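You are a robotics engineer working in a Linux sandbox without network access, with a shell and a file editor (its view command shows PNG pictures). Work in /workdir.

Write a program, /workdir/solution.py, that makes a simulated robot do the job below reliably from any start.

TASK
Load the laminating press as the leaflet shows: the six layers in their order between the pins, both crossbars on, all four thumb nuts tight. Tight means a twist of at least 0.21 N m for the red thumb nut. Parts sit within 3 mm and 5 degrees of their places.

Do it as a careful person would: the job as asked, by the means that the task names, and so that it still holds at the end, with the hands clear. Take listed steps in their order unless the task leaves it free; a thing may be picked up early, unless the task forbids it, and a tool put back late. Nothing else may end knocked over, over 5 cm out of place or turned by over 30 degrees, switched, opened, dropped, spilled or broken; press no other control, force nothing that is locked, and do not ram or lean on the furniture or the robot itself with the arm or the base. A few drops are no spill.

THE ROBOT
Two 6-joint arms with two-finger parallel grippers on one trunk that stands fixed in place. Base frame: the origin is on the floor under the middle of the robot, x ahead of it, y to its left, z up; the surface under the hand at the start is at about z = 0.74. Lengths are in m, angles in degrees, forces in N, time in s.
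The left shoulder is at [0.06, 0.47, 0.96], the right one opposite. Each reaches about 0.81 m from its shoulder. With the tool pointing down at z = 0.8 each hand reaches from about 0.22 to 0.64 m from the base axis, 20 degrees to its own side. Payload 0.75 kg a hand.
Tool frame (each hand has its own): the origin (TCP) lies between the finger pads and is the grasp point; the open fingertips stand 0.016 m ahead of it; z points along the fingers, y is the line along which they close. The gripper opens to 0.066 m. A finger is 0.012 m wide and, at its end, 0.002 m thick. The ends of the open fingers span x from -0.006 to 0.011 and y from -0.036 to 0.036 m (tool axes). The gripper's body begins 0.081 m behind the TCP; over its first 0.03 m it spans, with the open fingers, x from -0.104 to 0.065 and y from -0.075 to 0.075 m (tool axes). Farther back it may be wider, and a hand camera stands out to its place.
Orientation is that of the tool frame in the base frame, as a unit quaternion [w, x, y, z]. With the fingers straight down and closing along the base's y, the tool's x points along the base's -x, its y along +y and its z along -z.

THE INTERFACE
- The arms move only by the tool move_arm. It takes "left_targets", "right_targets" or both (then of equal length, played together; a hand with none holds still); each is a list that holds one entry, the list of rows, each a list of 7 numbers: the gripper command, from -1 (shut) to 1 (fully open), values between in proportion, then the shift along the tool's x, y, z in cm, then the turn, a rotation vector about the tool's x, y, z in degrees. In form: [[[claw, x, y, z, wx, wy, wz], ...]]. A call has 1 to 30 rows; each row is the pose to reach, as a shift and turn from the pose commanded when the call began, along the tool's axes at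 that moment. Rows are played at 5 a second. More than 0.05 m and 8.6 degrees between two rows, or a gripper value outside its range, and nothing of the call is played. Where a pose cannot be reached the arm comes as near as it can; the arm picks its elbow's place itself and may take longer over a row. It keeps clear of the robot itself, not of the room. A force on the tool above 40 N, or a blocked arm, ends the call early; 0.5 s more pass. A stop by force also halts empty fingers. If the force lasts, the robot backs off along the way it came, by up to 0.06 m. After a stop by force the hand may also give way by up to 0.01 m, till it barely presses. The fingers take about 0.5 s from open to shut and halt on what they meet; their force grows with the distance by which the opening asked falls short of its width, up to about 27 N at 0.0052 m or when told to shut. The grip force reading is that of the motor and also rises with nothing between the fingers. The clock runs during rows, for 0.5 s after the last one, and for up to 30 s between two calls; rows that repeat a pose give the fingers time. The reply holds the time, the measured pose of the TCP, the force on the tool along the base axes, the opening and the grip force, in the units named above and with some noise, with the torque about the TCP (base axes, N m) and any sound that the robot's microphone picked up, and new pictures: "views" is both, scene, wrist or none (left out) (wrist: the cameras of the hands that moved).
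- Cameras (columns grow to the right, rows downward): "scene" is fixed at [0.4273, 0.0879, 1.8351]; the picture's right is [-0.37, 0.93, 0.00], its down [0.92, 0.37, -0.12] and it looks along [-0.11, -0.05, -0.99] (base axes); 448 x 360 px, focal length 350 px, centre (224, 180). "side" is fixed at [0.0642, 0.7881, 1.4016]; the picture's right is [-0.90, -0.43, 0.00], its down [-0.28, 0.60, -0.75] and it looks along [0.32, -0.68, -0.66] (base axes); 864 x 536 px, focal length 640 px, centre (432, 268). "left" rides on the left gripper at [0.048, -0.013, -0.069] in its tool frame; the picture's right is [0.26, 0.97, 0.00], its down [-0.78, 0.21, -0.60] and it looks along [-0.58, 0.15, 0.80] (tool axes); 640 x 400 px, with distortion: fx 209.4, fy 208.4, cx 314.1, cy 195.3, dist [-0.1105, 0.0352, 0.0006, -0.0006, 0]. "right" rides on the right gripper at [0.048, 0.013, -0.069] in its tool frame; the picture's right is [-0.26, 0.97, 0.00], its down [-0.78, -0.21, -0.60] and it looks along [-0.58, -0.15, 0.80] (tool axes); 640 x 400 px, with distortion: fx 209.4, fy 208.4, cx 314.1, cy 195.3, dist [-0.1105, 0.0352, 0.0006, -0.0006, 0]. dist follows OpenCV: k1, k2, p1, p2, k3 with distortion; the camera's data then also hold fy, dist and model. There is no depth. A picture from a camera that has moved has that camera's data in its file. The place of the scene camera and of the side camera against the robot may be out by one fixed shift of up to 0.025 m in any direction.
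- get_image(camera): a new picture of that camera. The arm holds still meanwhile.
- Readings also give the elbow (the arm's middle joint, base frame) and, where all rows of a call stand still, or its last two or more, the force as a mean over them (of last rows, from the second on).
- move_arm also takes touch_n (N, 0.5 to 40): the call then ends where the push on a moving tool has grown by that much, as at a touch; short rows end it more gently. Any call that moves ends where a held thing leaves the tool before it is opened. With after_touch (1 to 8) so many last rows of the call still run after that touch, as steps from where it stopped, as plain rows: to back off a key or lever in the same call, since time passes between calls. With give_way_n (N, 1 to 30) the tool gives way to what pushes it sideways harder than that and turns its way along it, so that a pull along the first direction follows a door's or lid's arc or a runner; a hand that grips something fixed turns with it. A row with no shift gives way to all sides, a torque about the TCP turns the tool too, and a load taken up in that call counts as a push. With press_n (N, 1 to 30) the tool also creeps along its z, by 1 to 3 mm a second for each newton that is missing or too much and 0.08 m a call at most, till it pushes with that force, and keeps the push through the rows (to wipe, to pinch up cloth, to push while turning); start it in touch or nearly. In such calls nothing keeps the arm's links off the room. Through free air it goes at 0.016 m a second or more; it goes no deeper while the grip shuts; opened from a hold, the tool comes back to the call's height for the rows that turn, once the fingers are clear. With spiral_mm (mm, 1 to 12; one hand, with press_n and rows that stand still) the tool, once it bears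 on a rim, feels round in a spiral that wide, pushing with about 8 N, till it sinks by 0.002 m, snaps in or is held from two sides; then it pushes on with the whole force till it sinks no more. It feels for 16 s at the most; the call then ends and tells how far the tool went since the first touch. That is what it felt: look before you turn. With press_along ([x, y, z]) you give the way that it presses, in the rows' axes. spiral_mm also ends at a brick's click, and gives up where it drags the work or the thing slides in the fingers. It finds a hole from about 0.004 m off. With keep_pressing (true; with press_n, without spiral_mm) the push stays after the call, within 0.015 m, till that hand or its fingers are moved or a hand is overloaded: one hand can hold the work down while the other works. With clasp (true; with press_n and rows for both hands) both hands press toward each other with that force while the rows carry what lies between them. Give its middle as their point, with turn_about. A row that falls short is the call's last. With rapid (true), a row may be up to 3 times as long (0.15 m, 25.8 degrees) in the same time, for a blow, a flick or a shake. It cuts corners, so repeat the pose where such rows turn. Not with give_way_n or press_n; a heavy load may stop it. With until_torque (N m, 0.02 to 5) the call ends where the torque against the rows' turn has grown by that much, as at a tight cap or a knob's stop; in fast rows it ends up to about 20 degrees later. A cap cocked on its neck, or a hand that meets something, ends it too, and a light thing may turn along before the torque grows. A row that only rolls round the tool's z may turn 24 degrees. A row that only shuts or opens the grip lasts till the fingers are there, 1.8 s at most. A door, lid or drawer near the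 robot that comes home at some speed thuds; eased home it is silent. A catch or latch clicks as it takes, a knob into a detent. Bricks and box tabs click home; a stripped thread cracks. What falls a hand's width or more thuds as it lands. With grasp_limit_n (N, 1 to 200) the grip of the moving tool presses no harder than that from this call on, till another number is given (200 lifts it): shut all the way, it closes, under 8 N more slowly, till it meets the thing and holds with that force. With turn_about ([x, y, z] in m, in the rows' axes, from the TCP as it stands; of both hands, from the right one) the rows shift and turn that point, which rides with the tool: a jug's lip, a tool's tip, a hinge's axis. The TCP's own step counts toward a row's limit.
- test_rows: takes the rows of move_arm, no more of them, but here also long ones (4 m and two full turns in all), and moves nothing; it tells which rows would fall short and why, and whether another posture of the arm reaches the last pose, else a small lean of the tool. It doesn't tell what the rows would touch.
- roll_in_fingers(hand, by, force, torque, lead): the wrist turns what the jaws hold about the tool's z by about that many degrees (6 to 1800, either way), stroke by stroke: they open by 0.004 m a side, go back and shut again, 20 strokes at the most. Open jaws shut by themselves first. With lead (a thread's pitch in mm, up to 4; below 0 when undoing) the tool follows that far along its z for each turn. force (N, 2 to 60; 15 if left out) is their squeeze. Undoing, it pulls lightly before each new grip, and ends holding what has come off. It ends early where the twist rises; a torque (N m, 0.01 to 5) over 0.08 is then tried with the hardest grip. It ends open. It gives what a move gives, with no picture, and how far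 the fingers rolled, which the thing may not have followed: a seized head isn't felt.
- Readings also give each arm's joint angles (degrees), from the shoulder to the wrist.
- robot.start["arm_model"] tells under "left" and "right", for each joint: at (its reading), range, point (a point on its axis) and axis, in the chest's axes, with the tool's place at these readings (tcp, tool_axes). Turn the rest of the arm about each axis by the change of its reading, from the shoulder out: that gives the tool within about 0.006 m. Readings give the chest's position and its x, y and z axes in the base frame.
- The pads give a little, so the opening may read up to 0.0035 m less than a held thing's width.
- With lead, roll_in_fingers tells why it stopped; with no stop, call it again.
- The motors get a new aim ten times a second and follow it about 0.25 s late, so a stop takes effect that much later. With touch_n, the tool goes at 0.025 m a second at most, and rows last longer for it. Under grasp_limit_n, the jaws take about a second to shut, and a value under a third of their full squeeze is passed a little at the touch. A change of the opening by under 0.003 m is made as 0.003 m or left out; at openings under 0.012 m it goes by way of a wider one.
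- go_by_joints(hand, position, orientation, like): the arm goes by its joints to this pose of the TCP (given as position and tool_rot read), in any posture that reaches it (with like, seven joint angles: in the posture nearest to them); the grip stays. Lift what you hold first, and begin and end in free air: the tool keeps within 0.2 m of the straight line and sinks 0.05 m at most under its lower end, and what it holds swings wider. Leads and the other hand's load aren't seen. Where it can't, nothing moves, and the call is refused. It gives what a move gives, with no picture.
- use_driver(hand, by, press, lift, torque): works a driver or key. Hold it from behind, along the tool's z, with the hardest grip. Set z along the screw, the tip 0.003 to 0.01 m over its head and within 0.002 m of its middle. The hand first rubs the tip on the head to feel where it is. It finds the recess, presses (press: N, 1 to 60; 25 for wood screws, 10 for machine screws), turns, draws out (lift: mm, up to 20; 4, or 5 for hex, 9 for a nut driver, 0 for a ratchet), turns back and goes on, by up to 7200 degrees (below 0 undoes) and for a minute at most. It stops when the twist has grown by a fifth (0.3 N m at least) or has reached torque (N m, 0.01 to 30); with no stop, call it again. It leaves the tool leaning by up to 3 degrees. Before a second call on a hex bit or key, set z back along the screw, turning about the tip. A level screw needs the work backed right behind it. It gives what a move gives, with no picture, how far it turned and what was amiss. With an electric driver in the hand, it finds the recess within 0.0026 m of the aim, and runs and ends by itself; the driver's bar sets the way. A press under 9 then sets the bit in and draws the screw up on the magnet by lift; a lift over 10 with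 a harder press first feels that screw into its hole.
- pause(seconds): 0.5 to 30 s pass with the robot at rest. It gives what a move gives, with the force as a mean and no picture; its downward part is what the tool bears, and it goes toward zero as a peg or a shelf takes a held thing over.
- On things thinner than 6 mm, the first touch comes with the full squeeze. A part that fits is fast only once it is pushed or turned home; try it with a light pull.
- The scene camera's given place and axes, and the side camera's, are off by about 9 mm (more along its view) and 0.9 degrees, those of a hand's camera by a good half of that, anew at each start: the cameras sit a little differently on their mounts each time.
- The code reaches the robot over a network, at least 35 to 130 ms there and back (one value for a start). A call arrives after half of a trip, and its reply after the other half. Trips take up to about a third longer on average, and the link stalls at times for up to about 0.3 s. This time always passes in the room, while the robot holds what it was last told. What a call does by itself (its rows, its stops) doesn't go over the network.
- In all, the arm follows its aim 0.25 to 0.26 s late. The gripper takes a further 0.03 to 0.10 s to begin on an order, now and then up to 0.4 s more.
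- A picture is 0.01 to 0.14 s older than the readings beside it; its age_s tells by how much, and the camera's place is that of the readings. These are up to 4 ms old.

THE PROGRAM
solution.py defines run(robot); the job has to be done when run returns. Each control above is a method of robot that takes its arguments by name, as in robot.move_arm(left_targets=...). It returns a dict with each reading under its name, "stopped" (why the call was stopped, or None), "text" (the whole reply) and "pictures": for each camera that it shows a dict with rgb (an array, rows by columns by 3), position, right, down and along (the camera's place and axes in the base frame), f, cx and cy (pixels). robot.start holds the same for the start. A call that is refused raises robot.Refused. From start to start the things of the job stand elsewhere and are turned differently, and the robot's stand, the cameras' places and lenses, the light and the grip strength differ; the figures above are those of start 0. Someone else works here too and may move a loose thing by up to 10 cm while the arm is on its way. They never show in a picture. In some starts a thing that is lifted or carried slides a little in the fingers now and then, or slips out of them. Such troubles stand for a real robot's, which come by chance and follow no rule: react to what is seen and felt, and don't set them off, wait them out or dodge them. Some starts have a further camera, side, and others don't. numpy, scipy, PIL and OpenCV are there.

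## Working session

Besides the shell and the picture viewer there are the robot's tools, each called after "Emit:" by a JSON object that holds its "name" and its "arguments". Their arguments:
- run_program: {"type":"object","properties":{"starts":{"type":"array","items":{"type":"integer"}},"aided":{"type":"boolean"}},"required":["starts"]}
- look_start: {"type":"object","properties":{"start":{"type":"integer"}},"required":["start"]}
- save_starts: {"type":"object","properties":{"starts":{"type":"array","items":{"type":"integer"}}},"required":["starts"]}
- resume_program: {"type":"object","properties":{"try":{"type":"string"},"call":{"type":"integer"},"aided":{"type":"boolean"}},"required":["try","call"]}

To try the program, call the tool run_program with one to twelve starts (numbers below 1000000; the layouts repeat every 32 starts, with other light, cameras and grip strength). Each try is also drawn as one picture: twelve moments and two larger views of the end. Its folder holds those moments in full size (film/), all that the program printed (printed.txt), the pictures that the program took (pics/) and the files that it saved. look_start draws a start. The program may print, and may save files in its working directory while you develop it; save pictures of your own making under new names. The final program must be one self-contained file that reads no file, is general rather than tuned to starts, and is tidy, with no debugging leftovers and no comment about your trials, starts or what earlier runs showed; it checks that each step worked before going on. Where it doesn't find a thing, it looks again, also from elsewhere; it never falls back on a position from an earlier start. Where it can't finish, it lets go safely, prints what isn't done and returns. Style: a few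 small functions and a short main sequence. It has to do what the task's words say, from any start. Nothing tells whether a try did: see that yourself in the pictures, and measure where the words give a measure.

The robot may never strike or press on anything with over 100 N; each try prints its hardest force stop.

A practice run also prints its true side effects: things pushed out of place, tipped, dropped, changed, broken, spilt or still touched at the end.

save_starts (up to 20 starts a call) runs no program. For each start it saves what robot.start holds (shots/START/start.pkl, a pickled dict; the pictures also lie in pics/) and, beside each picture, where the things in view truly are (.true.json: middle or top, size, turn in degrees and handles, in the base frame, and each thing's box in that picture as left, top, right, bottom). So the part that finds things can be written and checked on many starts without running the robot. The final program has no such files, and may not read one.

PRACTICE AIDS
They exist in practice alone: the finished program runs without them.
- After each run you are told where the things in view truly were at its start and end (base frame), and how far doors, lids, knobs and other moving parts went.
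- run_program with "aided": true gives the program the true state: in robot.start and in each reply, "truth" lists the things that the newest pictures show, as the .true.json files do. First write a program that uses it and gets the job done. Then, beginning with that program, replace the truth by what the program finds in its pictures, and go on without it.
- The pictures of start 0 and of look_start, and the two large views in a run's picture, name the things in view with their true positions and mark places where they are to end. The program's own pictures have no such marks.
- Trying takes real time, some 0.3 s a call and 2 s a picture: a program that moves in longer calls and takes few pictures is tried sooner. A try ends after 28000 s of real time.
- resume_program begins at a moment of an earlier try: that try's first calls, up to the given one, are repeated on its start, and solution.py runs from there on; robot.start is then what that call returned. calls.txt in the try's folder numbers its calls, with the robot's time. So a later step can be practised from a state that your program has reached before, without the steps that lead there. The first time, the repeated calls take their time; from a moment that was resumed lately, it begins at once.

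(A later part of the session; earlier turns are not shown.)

```bash
cd /workdir && ls -la src dev && ls -la --time-style=full-iso runs | tail -20
```

```text
dev:
total 268648
drwxr-xr-x 2 agent agent      4096 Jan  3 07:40 .
drwxr-xr-x 8 agent agent      4096 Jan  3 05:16 ..
-rw-r--r-- 1 agent agent       958 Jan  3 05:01 a1.py
-rw-r--r-- 1 agent agent      1560 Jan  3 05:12 a10.py
-rw-r--r-- 1 agent agent      2916 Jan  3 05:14 a11.py
-rw-r--r-- 1 agent agent      2028 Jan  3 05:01 a2.py
-rw-r--r-- 1 agent agent       721 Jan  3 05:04 a3.py
-rw-r--r-- 1 agent agent      1421 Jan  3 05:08 a4.py
-rw-r--r-- 1 agent agent      1405 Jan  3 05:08 a5.py
-rw-r--r-- 1 agent agent      9691 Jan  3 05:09 a5.txt
-rw-r--r-- 1 agent agent      1798 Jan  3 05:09 a6.py
-rw-r--r-- 1 agent agent       345 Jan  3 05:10 a7.py
-rw-r--r-- 1 agent agent      2310 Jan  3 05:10 a8.py
-rw-r--r-- 1 agent agent      2335 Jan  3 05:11 a9.py
-rw-r--r-- 1 agent agent       457 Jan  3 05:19 b1.py
-rw-r--r-- 1 agent agent      1267 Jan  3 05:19 b2.py
-rw-r--r-- 1 agent agent       398 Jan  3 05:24 b3.py
-rw-r--r-- 1 agent agent      1243 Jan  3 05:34 b4.py
-rw-r--r-- 1 agent agent       718 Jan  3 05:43 b5.py
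-rw-r--r-- 1 agent agent       771 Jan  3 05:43 b6.py
-rw-r--r-- 1 agent agent       465 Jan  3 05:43 b7.py
-rw-r--r-- 1 agent agent      1170 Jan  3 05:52 b8.py
-rw-r--r-- 1 agent agent       855 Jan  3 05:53 b9.py
-rw-r--r-- 1 agent agent      2021 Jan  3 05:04 base.py
-rw-r--r-- 1 agent agent 143753409 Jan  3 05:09 bedfits.pkl
-rw-r--r-- 1 agent agent 131070688 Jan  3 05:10 bedfits2.pkl
-rw-r--r-- 1 agent agent       838 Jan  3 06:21 build.py
-rw-r--r-- 1 agent agent      4333 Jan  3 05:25 e0.py
-rw-r--r-- 1 agent agent      1675 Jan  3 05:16 e1.py
-rw-r--r-- 1 agent agent       834 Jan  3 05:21 e2.py
-rw-r--r-- 1 agent agent      2213 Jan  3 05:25 e3.py
-rw-r--r-- 1 agent agent       627 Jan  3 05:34 e4.py
-rw-r--r-- 1 agent agent      1172 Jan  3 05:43 e5.py
-rw-r--r-- 1 agent agent       758 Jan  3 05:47 e6.py
-rw-r--r-- 1 agent agent      1648 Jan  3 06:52 e7.py
-rw-r--r-- 1 agent agent      1843 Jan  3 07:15 e8.py
-rw-r--r-- 1 agent agent       861 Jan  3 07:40 ed.py
-rw-r--r-- 1 agent agent      1875 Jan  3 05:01 geo.py
-rw-r--r-- 1 agent agent      1421 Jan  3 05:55 mat.py
-rw-r--r-- 1 agent agent       628 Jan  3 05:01 mont.py
-rw-r--r-- 1 agent agent       240 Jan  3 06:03 off.py
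-rw-r--r-- 1 agent agent       874 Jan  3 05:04 plot.py
-rw-r--r-- 1 agent agent      1158 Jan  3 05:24 show.py
-rw-r--r-- 1 agent agent     64807 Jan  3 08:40 sol.py
-rw-r--r-- 1 agent agent      4172 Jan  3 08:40 t.py
-rwxr-xr-x 1 agent agent       160 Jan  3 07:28 tr.sh
-rw-r--r-- 1 agent agent      4883 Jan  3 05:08 vis.py

src:
total 92
drwxr-xr-x 2 agent agent  4096 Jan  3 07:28 .
drwxr-xr-x 8 agent agent  4096 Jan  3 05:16 ..
-rw-r--r-- 1 agent agent  4391 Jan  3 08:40 dbg.py
-rw-r--r-- 1 agent agent  6091 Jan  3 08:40 p1_geometry.py
-rw-r--r-- 1 agent agent  9856 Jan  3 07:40 p2_vision.py
-rw-r--r-- 1 agent agent 14316 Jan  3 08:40 p3_arm.py
-rw-r--r-- 1 agent agent  5937 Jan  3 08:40 p4_bench.py
-rw-r--r-- 1 agent agent  6929 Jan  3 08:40 p5_plans.py
-rw-r--r-- 1 agent agent 13143 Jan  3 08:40 p6_handling.py
-rw-r--r-- 1 agent agent  2950 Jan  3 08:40 p7_nuts.py
-rw-r--r-- 1 agent agent  1194 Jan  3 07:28 p9_main.py
drwxr-xr-x  4 agent agent 4096 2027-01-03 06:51:54.533087758 +0000 016_start0
drwxr-xr-x  4 agent agent 4096 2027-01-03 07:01:11.741114396 +0000 017_start0
drwxr-xr-x  4 agent agent 4096 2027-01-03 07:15:02.933154133 +0000 018_start0
drwxr-xr-x  4 agent agent 4096 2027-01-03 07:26:56.785188259 +0000 019_start0
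drwxr-xr-x  4 agent agent 4096 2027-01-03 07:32:54.209205346 +0000 020_start2
drwxr-xr-x  4 agent agent 4096 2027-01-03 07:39:07.189223177 +0000 020_start3
drwxr-xr-x  4 agent agent 4096 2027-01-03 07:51:15.269257984 +0000 021_start2
drwxr-xr-x  4 agent agent 4096 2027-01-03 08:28:33.093364966 +0000 021_start3
drwxr-xr-x  4 agent agent 4096 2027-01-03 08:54:36.789439720 +0000 022_start1
drwxr-xr-x  4 agent agent 4096 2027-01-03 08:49:39.045425486 +0000 022_start10
drwxr-xr-x  4 agent agent 4096 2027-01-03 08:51:54.021431939 +0000 022_start11
drwxr-xr-x  4 agent agent 4096 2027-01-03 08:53:55.573437750 +0000 022_start12
drwxr-xr-x  4 agent agent 4096 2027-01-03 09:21:47.729517690 +0000 022_start13
drwxr-xr-x  4 agent agent 4096 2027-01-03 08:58:10.665449945 +0000 022_start2
drwxr-xr-x  4 agent agent 4096 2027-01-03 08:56:36.989445467 +0000 022_start4
drwxr-xr-x  4 agent agent 4096 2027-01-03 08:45:48.437414462 +0000 022_start5
drwxr-xr-x  4 agent agent 4096 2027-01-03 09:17:17.049504749 +0000 022_start6
drwxr-xr-x  4 agent agent 4096 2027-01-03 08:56:46.285445911 +0000 022_start7
drwxr-xr-x  4 agent agent 4096 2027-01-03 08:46:44.505417142 +0000 022_start8
drwxr-xr-x  4 agent agent 4096 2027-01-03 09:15:31.049499682 +0000 022_start9
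```

```bash
cd /workdir && cat src/p0*.py src/p1*.py src/p2*.py 2>/dev/null
```

```text
"""Loads the laminating press: six layers, two crossbars, four thumb nuts.

The scene camera tells roughly where things are. Each hand's camera is calibrated on its own
fingers and on the press bed, and then measures parts by fitting their edges. Lengths are in
metres and angles in degrees. A pose is a 4 x 4 matrix; a thing's origin is the middle of its top
face, with x along its length.
"""
import itertools

import cv2
import numpy as np
from numpy.linalg import inv, norm
from scipy.optimize import least_squares
from scipy.spatial import ConvexHull
from scipy.spatial.transform import Rotation


class Trouble(Exception):
    """A step did not work."""


# ---------------------------------------------------------------- poses and solids

def shift(x=0.0, y=0.0, z=0.0):
    pose = np.eye(4)
    pose[:3, 3] = x, y, z
    return pose


def turn(x=0.0, y=0.0, z=0.0):
    pose = np.eye(4)
    pose[:3, :3] = cv2.Rodrigues(np.radians([x, y, z]))[0]
    return pose


def turn_of(pose):
    return Rotation.from_matrix(pose[:3, :3]).as_rotvec(degrees=True)


def yaw_of(pose):
    return np.degrees(np.arctan2(pose[1, 0], pose[0, 0]))


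def tilt_of(pose):
    return np.degrees(np.arccos(min(1.0, abs(pose[2, 2]))))


def level(pose, z):
    return shift(pose[0, 3], pose[1, 3], z) @ turn(z=yaw_of(pose))


def nudge(pose, step):
    """The pose after a shift and a turn (six numbers) along its own axes."""
    return pose @ shift(*step[:3]) @ turn(*step[3:])


def gap(pose, other):
    """The nudge that leads from one pose to the other."""
    between = inv(pose) @ other
    return np.r_[between[:3, 3], turn_of(between)]


def apply(pose, points):
    return np.asarray(points, float) @ pose[:3, :3].T + pose[:3, 3]


def wrap(angle, period=360):
    return (angle + period / 2) % period - period / 2


class Solid:
    """A convex piece: its planes, and points spaced along its edges."""

    def __init__(self, corners, spacing=0.002):
        self.corners = corners = np.asarray(corners, float)
        hull = ConvexHull(corners)
        normals = hull.equations[:, :3]
        self.planes = np.unique(hull.equations.round(7), axis=0)
        rows = []
        for face, neighbours in enumerate(hull.neighbors):
            for k, other in enumerate(neighbours):
                if other > face and normals[face] @ normals[other] < 0.999:
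                    a, b = corners[np.delete(hull.simplices[face], k)]
                    n = max(1, int(norm(b - a) / spacing))
                    rows += [(a + (b - a) * (i + 0.5) / n, (b - a) / n, normals[face], normals[other])
                             for i in range(n)]
        self.edges = np.array(rows).transpose(1, 0, 2)

    def outline(self, eye):
        """Points and directions of the silhouette and of the sharp edges that face the eye."""
        points, steps, first, second = self.edges
        a, b = ((eye - points) * first).sum(1), ((eye - points) * second).sum(1)
        seen = (a * b < 0) | ((np.minimum(a, b) > 0) & ((first * second).sum(1) < 0.3))
        return np.stack([points[seen], steps[seen]])

    def hides(self, eye, points, grown=-1e-4):
        a = self.planes[:, :3] @ eye + self.planes[:, 3] - grown
        b = points @ self.planes[:, :3].T + self.planes[:, 3] - grown
        crossing = a / (a - b + 1e-15)
        entry, leaving = np.where(a > 0, crossing, 0).max(-1), np.where(b > 0, crossing, 1).min(-1)
        return ~((a > 0) & (b > 0)).any(-1) & (entry < leaving)

    def distance(self, points):
        return (points @ self.planes[:, :3].T + self.planes[:, 3]).max(-1)


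def slab(length, width, thickness):
    return Solid(list(itertools.product((-length / 2, length / 2), (-width / 2, width / 2), (-thickness, 0))))


def post(x, y, *rings):
    """A round upright piece, given as rings of (height, radius)."""
    angles = np.radians(np.arange(0, 360, 12))
    return Solid([(x + r * np.cos(a), y + r * np.sin(a), z) for z, r in rings for a in angles])


# ---------------------------------------------------------------- the things of the job

TABLE = 0.74
BED_TOP = TABLE + 0.0305
STUD_TOP, PIN_TOP, POST_RADIUS = 0.089, 0.040, 0.004
STUDS = [(x, y) for x in (-0.055, 0.055) for y in (-0.05, 0.05)]
PINS = [(side * x, y) for side in (-1, 1) for x, y in ((0.083, -0.0296), (0.1046, 0), (0.083, 0.0296))]


def bed_solids():
    solids, r = [slab(0.2694, 0.1494, 0.0265)], POST_RADIUS
    for x, y in STUDS:
        solids += [post(x, y, (0.001, 0.009), (0.00105, 0.009)), post(x, y, (0, r), (0.055, r)),
                   post(x, y, (0.055, r), (STUD_TOP - 0.001, r), (STUD_TOP, r - 0.001))]
    return solids + [post(x, y, (0, r), (PIN_TOP - 0.002, r), (PIN_TOP, r - 0.002)) for x, y in PINS]


class Thing:
    """A part. Its guides are the pins or studs of the bed, whose height is given."""

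    def __init__(self, name, colour, size, solids=None, holes=(), guides=STUD_TOP):
        self.name, self.colour, self.size, self.guides = name, colour, np.array(size), guides
        self.solids = (solids or [slab(*size)]) + [post(x, 0, (0, r), (5e-5, r)) for x, r in holes]
        self.round, self.thin = size[0] == size[1], size[2] < 0.006
        self.face = np.array(list(itertools.product(*(np.linspace(-s / 2, s / 2, int(s / 0.004)) for s in size[:2]), [0])))
        if self.round:
            self.face = self.face[norm(self.face, axis=1) < size[0] / 2]
        self.surface = np.vstack([self.face] + [solid.edges[0] for solid in self.solids])
        self.pose = self.seat = None
        self.turned = self.twist = 0.0


def layer(name, colour, thickness):
    return Thing(name, colour, (0.2, 0.05, thickness), guides=PIN_TOP)


def crossbar():
    return Thing("crossbar", "tan", (0.136, 0.028, 0.018), holes=[(-0.05, 0.0045), (0.05, 0.0045)])


def thumb_nut():
    return Thing("thumb nut", "red", (0.032, 0.032, 0.018), [post(0, 0, (-0.012, 0.0159), (0, 0.0159))], [(0, 0.0042)])


def press_bed():
    return Thing("press bed", "brown", (0.27, 0.15, BED_TOP - TABLE), bed_solids())


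def leaflet():
    return Thing("leaflet", "white", (0.42, 0.297, 0.002))


# ---------------------------------------------------------------- seeing

# Brightness, redness and blueness against the table's (as logarithms), how much they vary,
# and how much glare of the lamps may lie on them.
COLOURS = {
    "table": ((-0.04, 0.0, 0.0), (0.12, 0.03, 0.035), 0),
    "floor": ((-0.15, 0.06, -0.19), (0.17, 0.03, 0.05), 0),
    "robot": ((-1.05, 0.02, 0.0), (0.25, 0.05, 0.06), 0),
    "black": ((-0.55, 0.05, -0.035), (0.11, 0.03, 0.035), 0.25),
    "white": ((0.38, 0.0, 0.0), (0.09, 0.035, 0.05), 0),
    "green": ((-0.15, -0.20, -0.22), (0.20, 0.05, 0.05), 0.4),
    "plywood": ((0.25, 0.11, -0.23), (0.11, 0.035, 0.05), 0),
    "tan": ((0.03, 0.22, -0.42), (0.17, 0.04, 0.06), 0.2),
    "brown": ((-0.55, 0.29, -0.23), (0.16, 0.05, 0.055), 0.35),
    "red": ((-0.65, 0.85, -0.10), (0.30, 0.18, 0.10), 0.25),
}


def with_glare(colour, glare):
    green, red, blue = np.log(np.exp(2.2 * (colour[0] + np.r_[0, colour[1:]])) + glare * np.array([1, 1.1, 0.92])) / 2.2
    return np.float32([green, red - green, blue - green])


def sample(image, pixels):
    flat = np.asarray(pixels, np.float32).reshape(len(pixels), -1, 2)
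    values = cv2.remap(image, flat, None, cv2.INTER_CUBIC, borderMode=cv2.BORDER_REPLICATE)
    return values.reshape(*pixels.shape[:-1], 3)


def floor_grid(centre, half, z, cell):
    xs, ys = (np.arange(c - h, c + h, cell) for c, h in zip(centre, half))
    return np.stack(np.meshgrid(xs, ys, [z], indexing="ij"), -1)[:, :, 0]


def footprint(thing, yaw, cell, margin=0.0):
    """The thing's outline, turned and grown, as a mask on a floor grid."""
    n = int((norm(thing.size[:2] / 2 + margin) + 0.012) / cell)
    x, y = np.mgrid[-n:n + 1, -n:n + 1] * cell
    c, s = np.cos(np.radians(yaw)), np.sin(np.radians(yaw))
    if thing.round:
        return np.hypot(x, y) - thing.size[0] / 2 - margin
    return np.maximum(abs(c * x + s * y) - thing.size[0] / 2, abs(c * y - s * x) - thing.size[1] / 2) - margin


def correlate(image, mask, border=cv2.BORDER_CONSTANT):
    return cv2.filter2D(np.float32(image), -1, np.float32(mask), borderType=border)


class View:
    """A picture, the pose of its camera, and the solids (pose, solid) that block its sight."""

    def __init__(self, picture, pose, table_colour=0.0, blinds=()):
        self.picture, self.pose, self.table_colour, self.blinds = picture, pose, table_colour, list(blinds)
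        self.is_close = pose[2, 3] < TABLE + 0.5  # then the hand shades what it looks at
        self.rgb = cv2.GaussianBlur(np.float32(picture["rgb"]), (0, 0), 0.5)
        self.contrast = self.rgb @ np.float32([[0.33, 0.34, 0.33], [1, -1, 0], [0.4, 0.4, -0.8]]).T

    def project(self, points):
        lens, local = self.picture, apply(inv(self.pose), points)
        x, y = np.moveaxis(local[..., :2] / np.maximum(local[..., 2:], 1e-3), -1, 0)
        k1, k2, p1, p2, k3 = lens.get("dist", np.zeros(5))
        r2 = x * x + y * y
        radial = 1 + r2 * (k1 + r2 * (k2 + r2 * k3))
        u = x * radial + 2 * p1 * x * y + p2 * (r2 + 2 * x * x)
        v = y * radial + 2 * p2 * x * y + p1 * (r2 + 2 * y * y)
        return np.stack([lens["f"] * u + lens["cx"], lens.get("fy", lens["f"]) * v + lens["cy"]], -1)

    def sees(self, points, others=()):
        """Which of the points lie in the picture, with neither a blind nor another thing before them."""
        pixels = self.project(points)
        seen = (pixels > 2).all(-1) & (pixels < np.array(self.rgb.shape[1::-1]) - 3).all(-1)
        for pose, solid in self.blinds + [(other.pose, other.solids[0]) for other in others]:
            back = inv(pose)
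            seen[seen] = ~solid.hides(apply(back, self.pose[:3, 3]), apply(back, points[seen]), 0.001)
        return seen

    def colours(self, points):
        red, green, blue = np.moveaxis(np.log(np.maximum(sample(self.rgb, self.project(points)), 4)), -1, 0)
        return np.stack([green, red - green, blue - green], -1) - np.float32(self.table_colour)

    def materials(self, points):
        """For each material, how likely it is that the picture shows it at these points."""
        colours = self.colours(points)
        odds = {}
        for name, (colour, spread, glare) in COLOURS.items():
            shades = [with_glare(colour, glare * share) for share in ((0, 0.3, 0.6, 1) if glare else (0,))]
            misses = [np.square(colours - shade) @ np.float32(spread) ** -2 for shade in shades]
            odds[name] = (1 + np.min(misses, 0) / 6) ** -5
        if self.is_close:
            odds["black"] += odds.pop("robot")
        total = sum(odds.values()) + 0.002
        return {name: odd / total for name, odd in odds.items()}

    def shows(self, thing):
        """How much of what is seen of the thing's top has the thing's colour."""
        points = apply(thing.pose, thing.face)
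        seen = self.sees(points)
        return (self.materials(points)[thing.colour] * seen).sum() / max(1, seen.sum())

    def balance(self, centre):
        """Takes the commonest greyish colour round a place as that of the table."""
        points = floor_grid(centre, (0.2, 0.35), TABLE, 0.005)
        colours = (self.colours(points) + self.table_colour)[self.sees(points)]
        colours = colours[(abs(colours[:, 1:]) < 0.2).all(1)]
        mode = np.median(colours, 0)
        for _ in range(10):
            mode = np.average(colours, 0, np.exp(-(((colours - mode) / (0.25, 0.05, 0.05)) ** 2).sum(1)))
        self.table_colour = mode

    def search(self, thing, centre, half, z, cell=0.002, covers=(), taken=()):
        """The level pose in an area at which the thing's outline best fits its colour, and a score."""
        points = floor_grid(centre, np.add(half, thing.size[0] / 2 + 0.01), z, cell)
        seen, materials = self.sees(points), self.materials(points)
        own = materials[thing.colour] * seen
        for other in taken:
            own *= ~(abs(apply(inv(other.pose), points)[..., :2]) < other.size[:2] / 2 + 0.003).all(-1)
        foreign = (1 - own - 0.9 * sum(materials[name] for name in covers)) * seen
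        allowed = (abs(points[..., :2] - centre[:2]) <= half).all(-1)
        best = (-np.inf, None)
        for yaw in [0] if thing.round else range(0, 180, 3):
            outline = footprint(thing, yaw, cell)
            inside, rim = outline < 0, (outline > 0.001) & (outline < 0.009)
            score = correlate(own - foreign, inside / inside.sum()) - correlate(own, rim / rim.sum())
            at = np.unravel_index(np.where(allowed, score, -9).argmax(), score.shape)
            if score[at] > best[0]:
                best = score[at], shift(*points[at]) @ turn(z=yaw)
        return best[::-1]

    def edges_near(self, points, steps, reach):
        """For each point of an outline the picture's edge within reach: its pixel, normal and weight."""
        pixels = self.project(points)
        along = self.project(points + steps / 2) - self.project(points - steps / 2)
        length = norm(along, axis=1) + 1e-9
        along /= length[:, None]
        normal = along[:, ::-1] * (1, -1)
        offsets = np.arange(-reach - 1, reach + 1.1, 0.5)
        line = pixels[:, None] + offsets[:, None] * normal[:, None]
        profile = sum(sample(self.contrast, line + side * along[:, None]) for side in (-1, 0, 1)) / 3
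        slope, offsets = norm(profile[:, 2:] - profile[:, :-2], axis=2), offsets[2:-2]
        before, here, after = slope[:, :-2], slope[:, 1:-1], slope[:, 2:]
        merit = np.sqrt(here) * (here >= before) * (here > after) * np.exp(-(offsets / reach) ** 2)
        peak = np.arange(len(points)), merit.argmax(1)
        fine = 0.25 * (before - after)[peak] / ((before - 2 * here + after)[peak] - 1e-9)
        found = pixels + (offsets[peak[1]] + np.clip(fine, -0.25, 0.25))[:, None] * normal
        return found, normal, np.clip((here[peak] - 3) / 8, 0, 1) * (merit[peak] > 0), np.minimum(length / 3, 1)

    def outline(self, thing, pose, others):
        eye = apply(inv(pose), self.pose[:3, 3])
        points, steps = np.concatenate([solid.outline(eye) for solid in thing.solids], 1)
        seen = self.sees(apply(pose, points), others)
        for solid in thing.solids:
            seen[seen] = ~solid.hides(eye, points[seen])
        return points[seen], steps[seen]

    def fit_outline(self, outline, pose, expected, spread, reaches):
        """Draws outline(pose) onto the picture's edges. Gives the pose and the share that lies on edges."""
        prior, small = np.diag(1 / np.square(spread)), np.repeat([1e-6, 1e-3], 3)
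        for reach in reaches:
            points, steps = outline(pose)
            if len(points) < 10:
                return pose, 0.0
            found, normal, strength, length = self.edges_near(apply(pose, points), steps @ pose[:3, :3].T, reach)
            across = lambda at: (self.project(apply(at, points)) * normal).sum(1)
            rates = (np.array([across(nudge(pose, step)) for step in np.diag(small)]) - across(pose)).T / small
            for _ in range(4):
                miss = (found * normal).sum(1) - across(pose)
                weighted = rates.T * (strength * length / (1 + (miss / (0.4 * reach)) ** 2) ** 2 * (2 / reach) ** 2)
                self.certainty = weighted @ rates + prior
                pose = nudge(pose, np.linalg.solve(self.certainty, weighted @ miss + prior @ gap(pose, expected)))
        return pose, np.average((strength > 0.2) & (abs(miss) < 0.9), weights=length)

    def fit(self, thing, expected, spread, others=(), starts=(), reaches=(8, 5, 3, 2, 2)):
        """The thing's pose by its edges, tried from the expected pose and from further starts."""
        fits = [self.fit_outline(lambda at: self.outline(thing, at, others), start, expected, spread, reaches)
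                for start in [expected, *starts]]
        return max(fits, key=lambda fit: fit[1])
```

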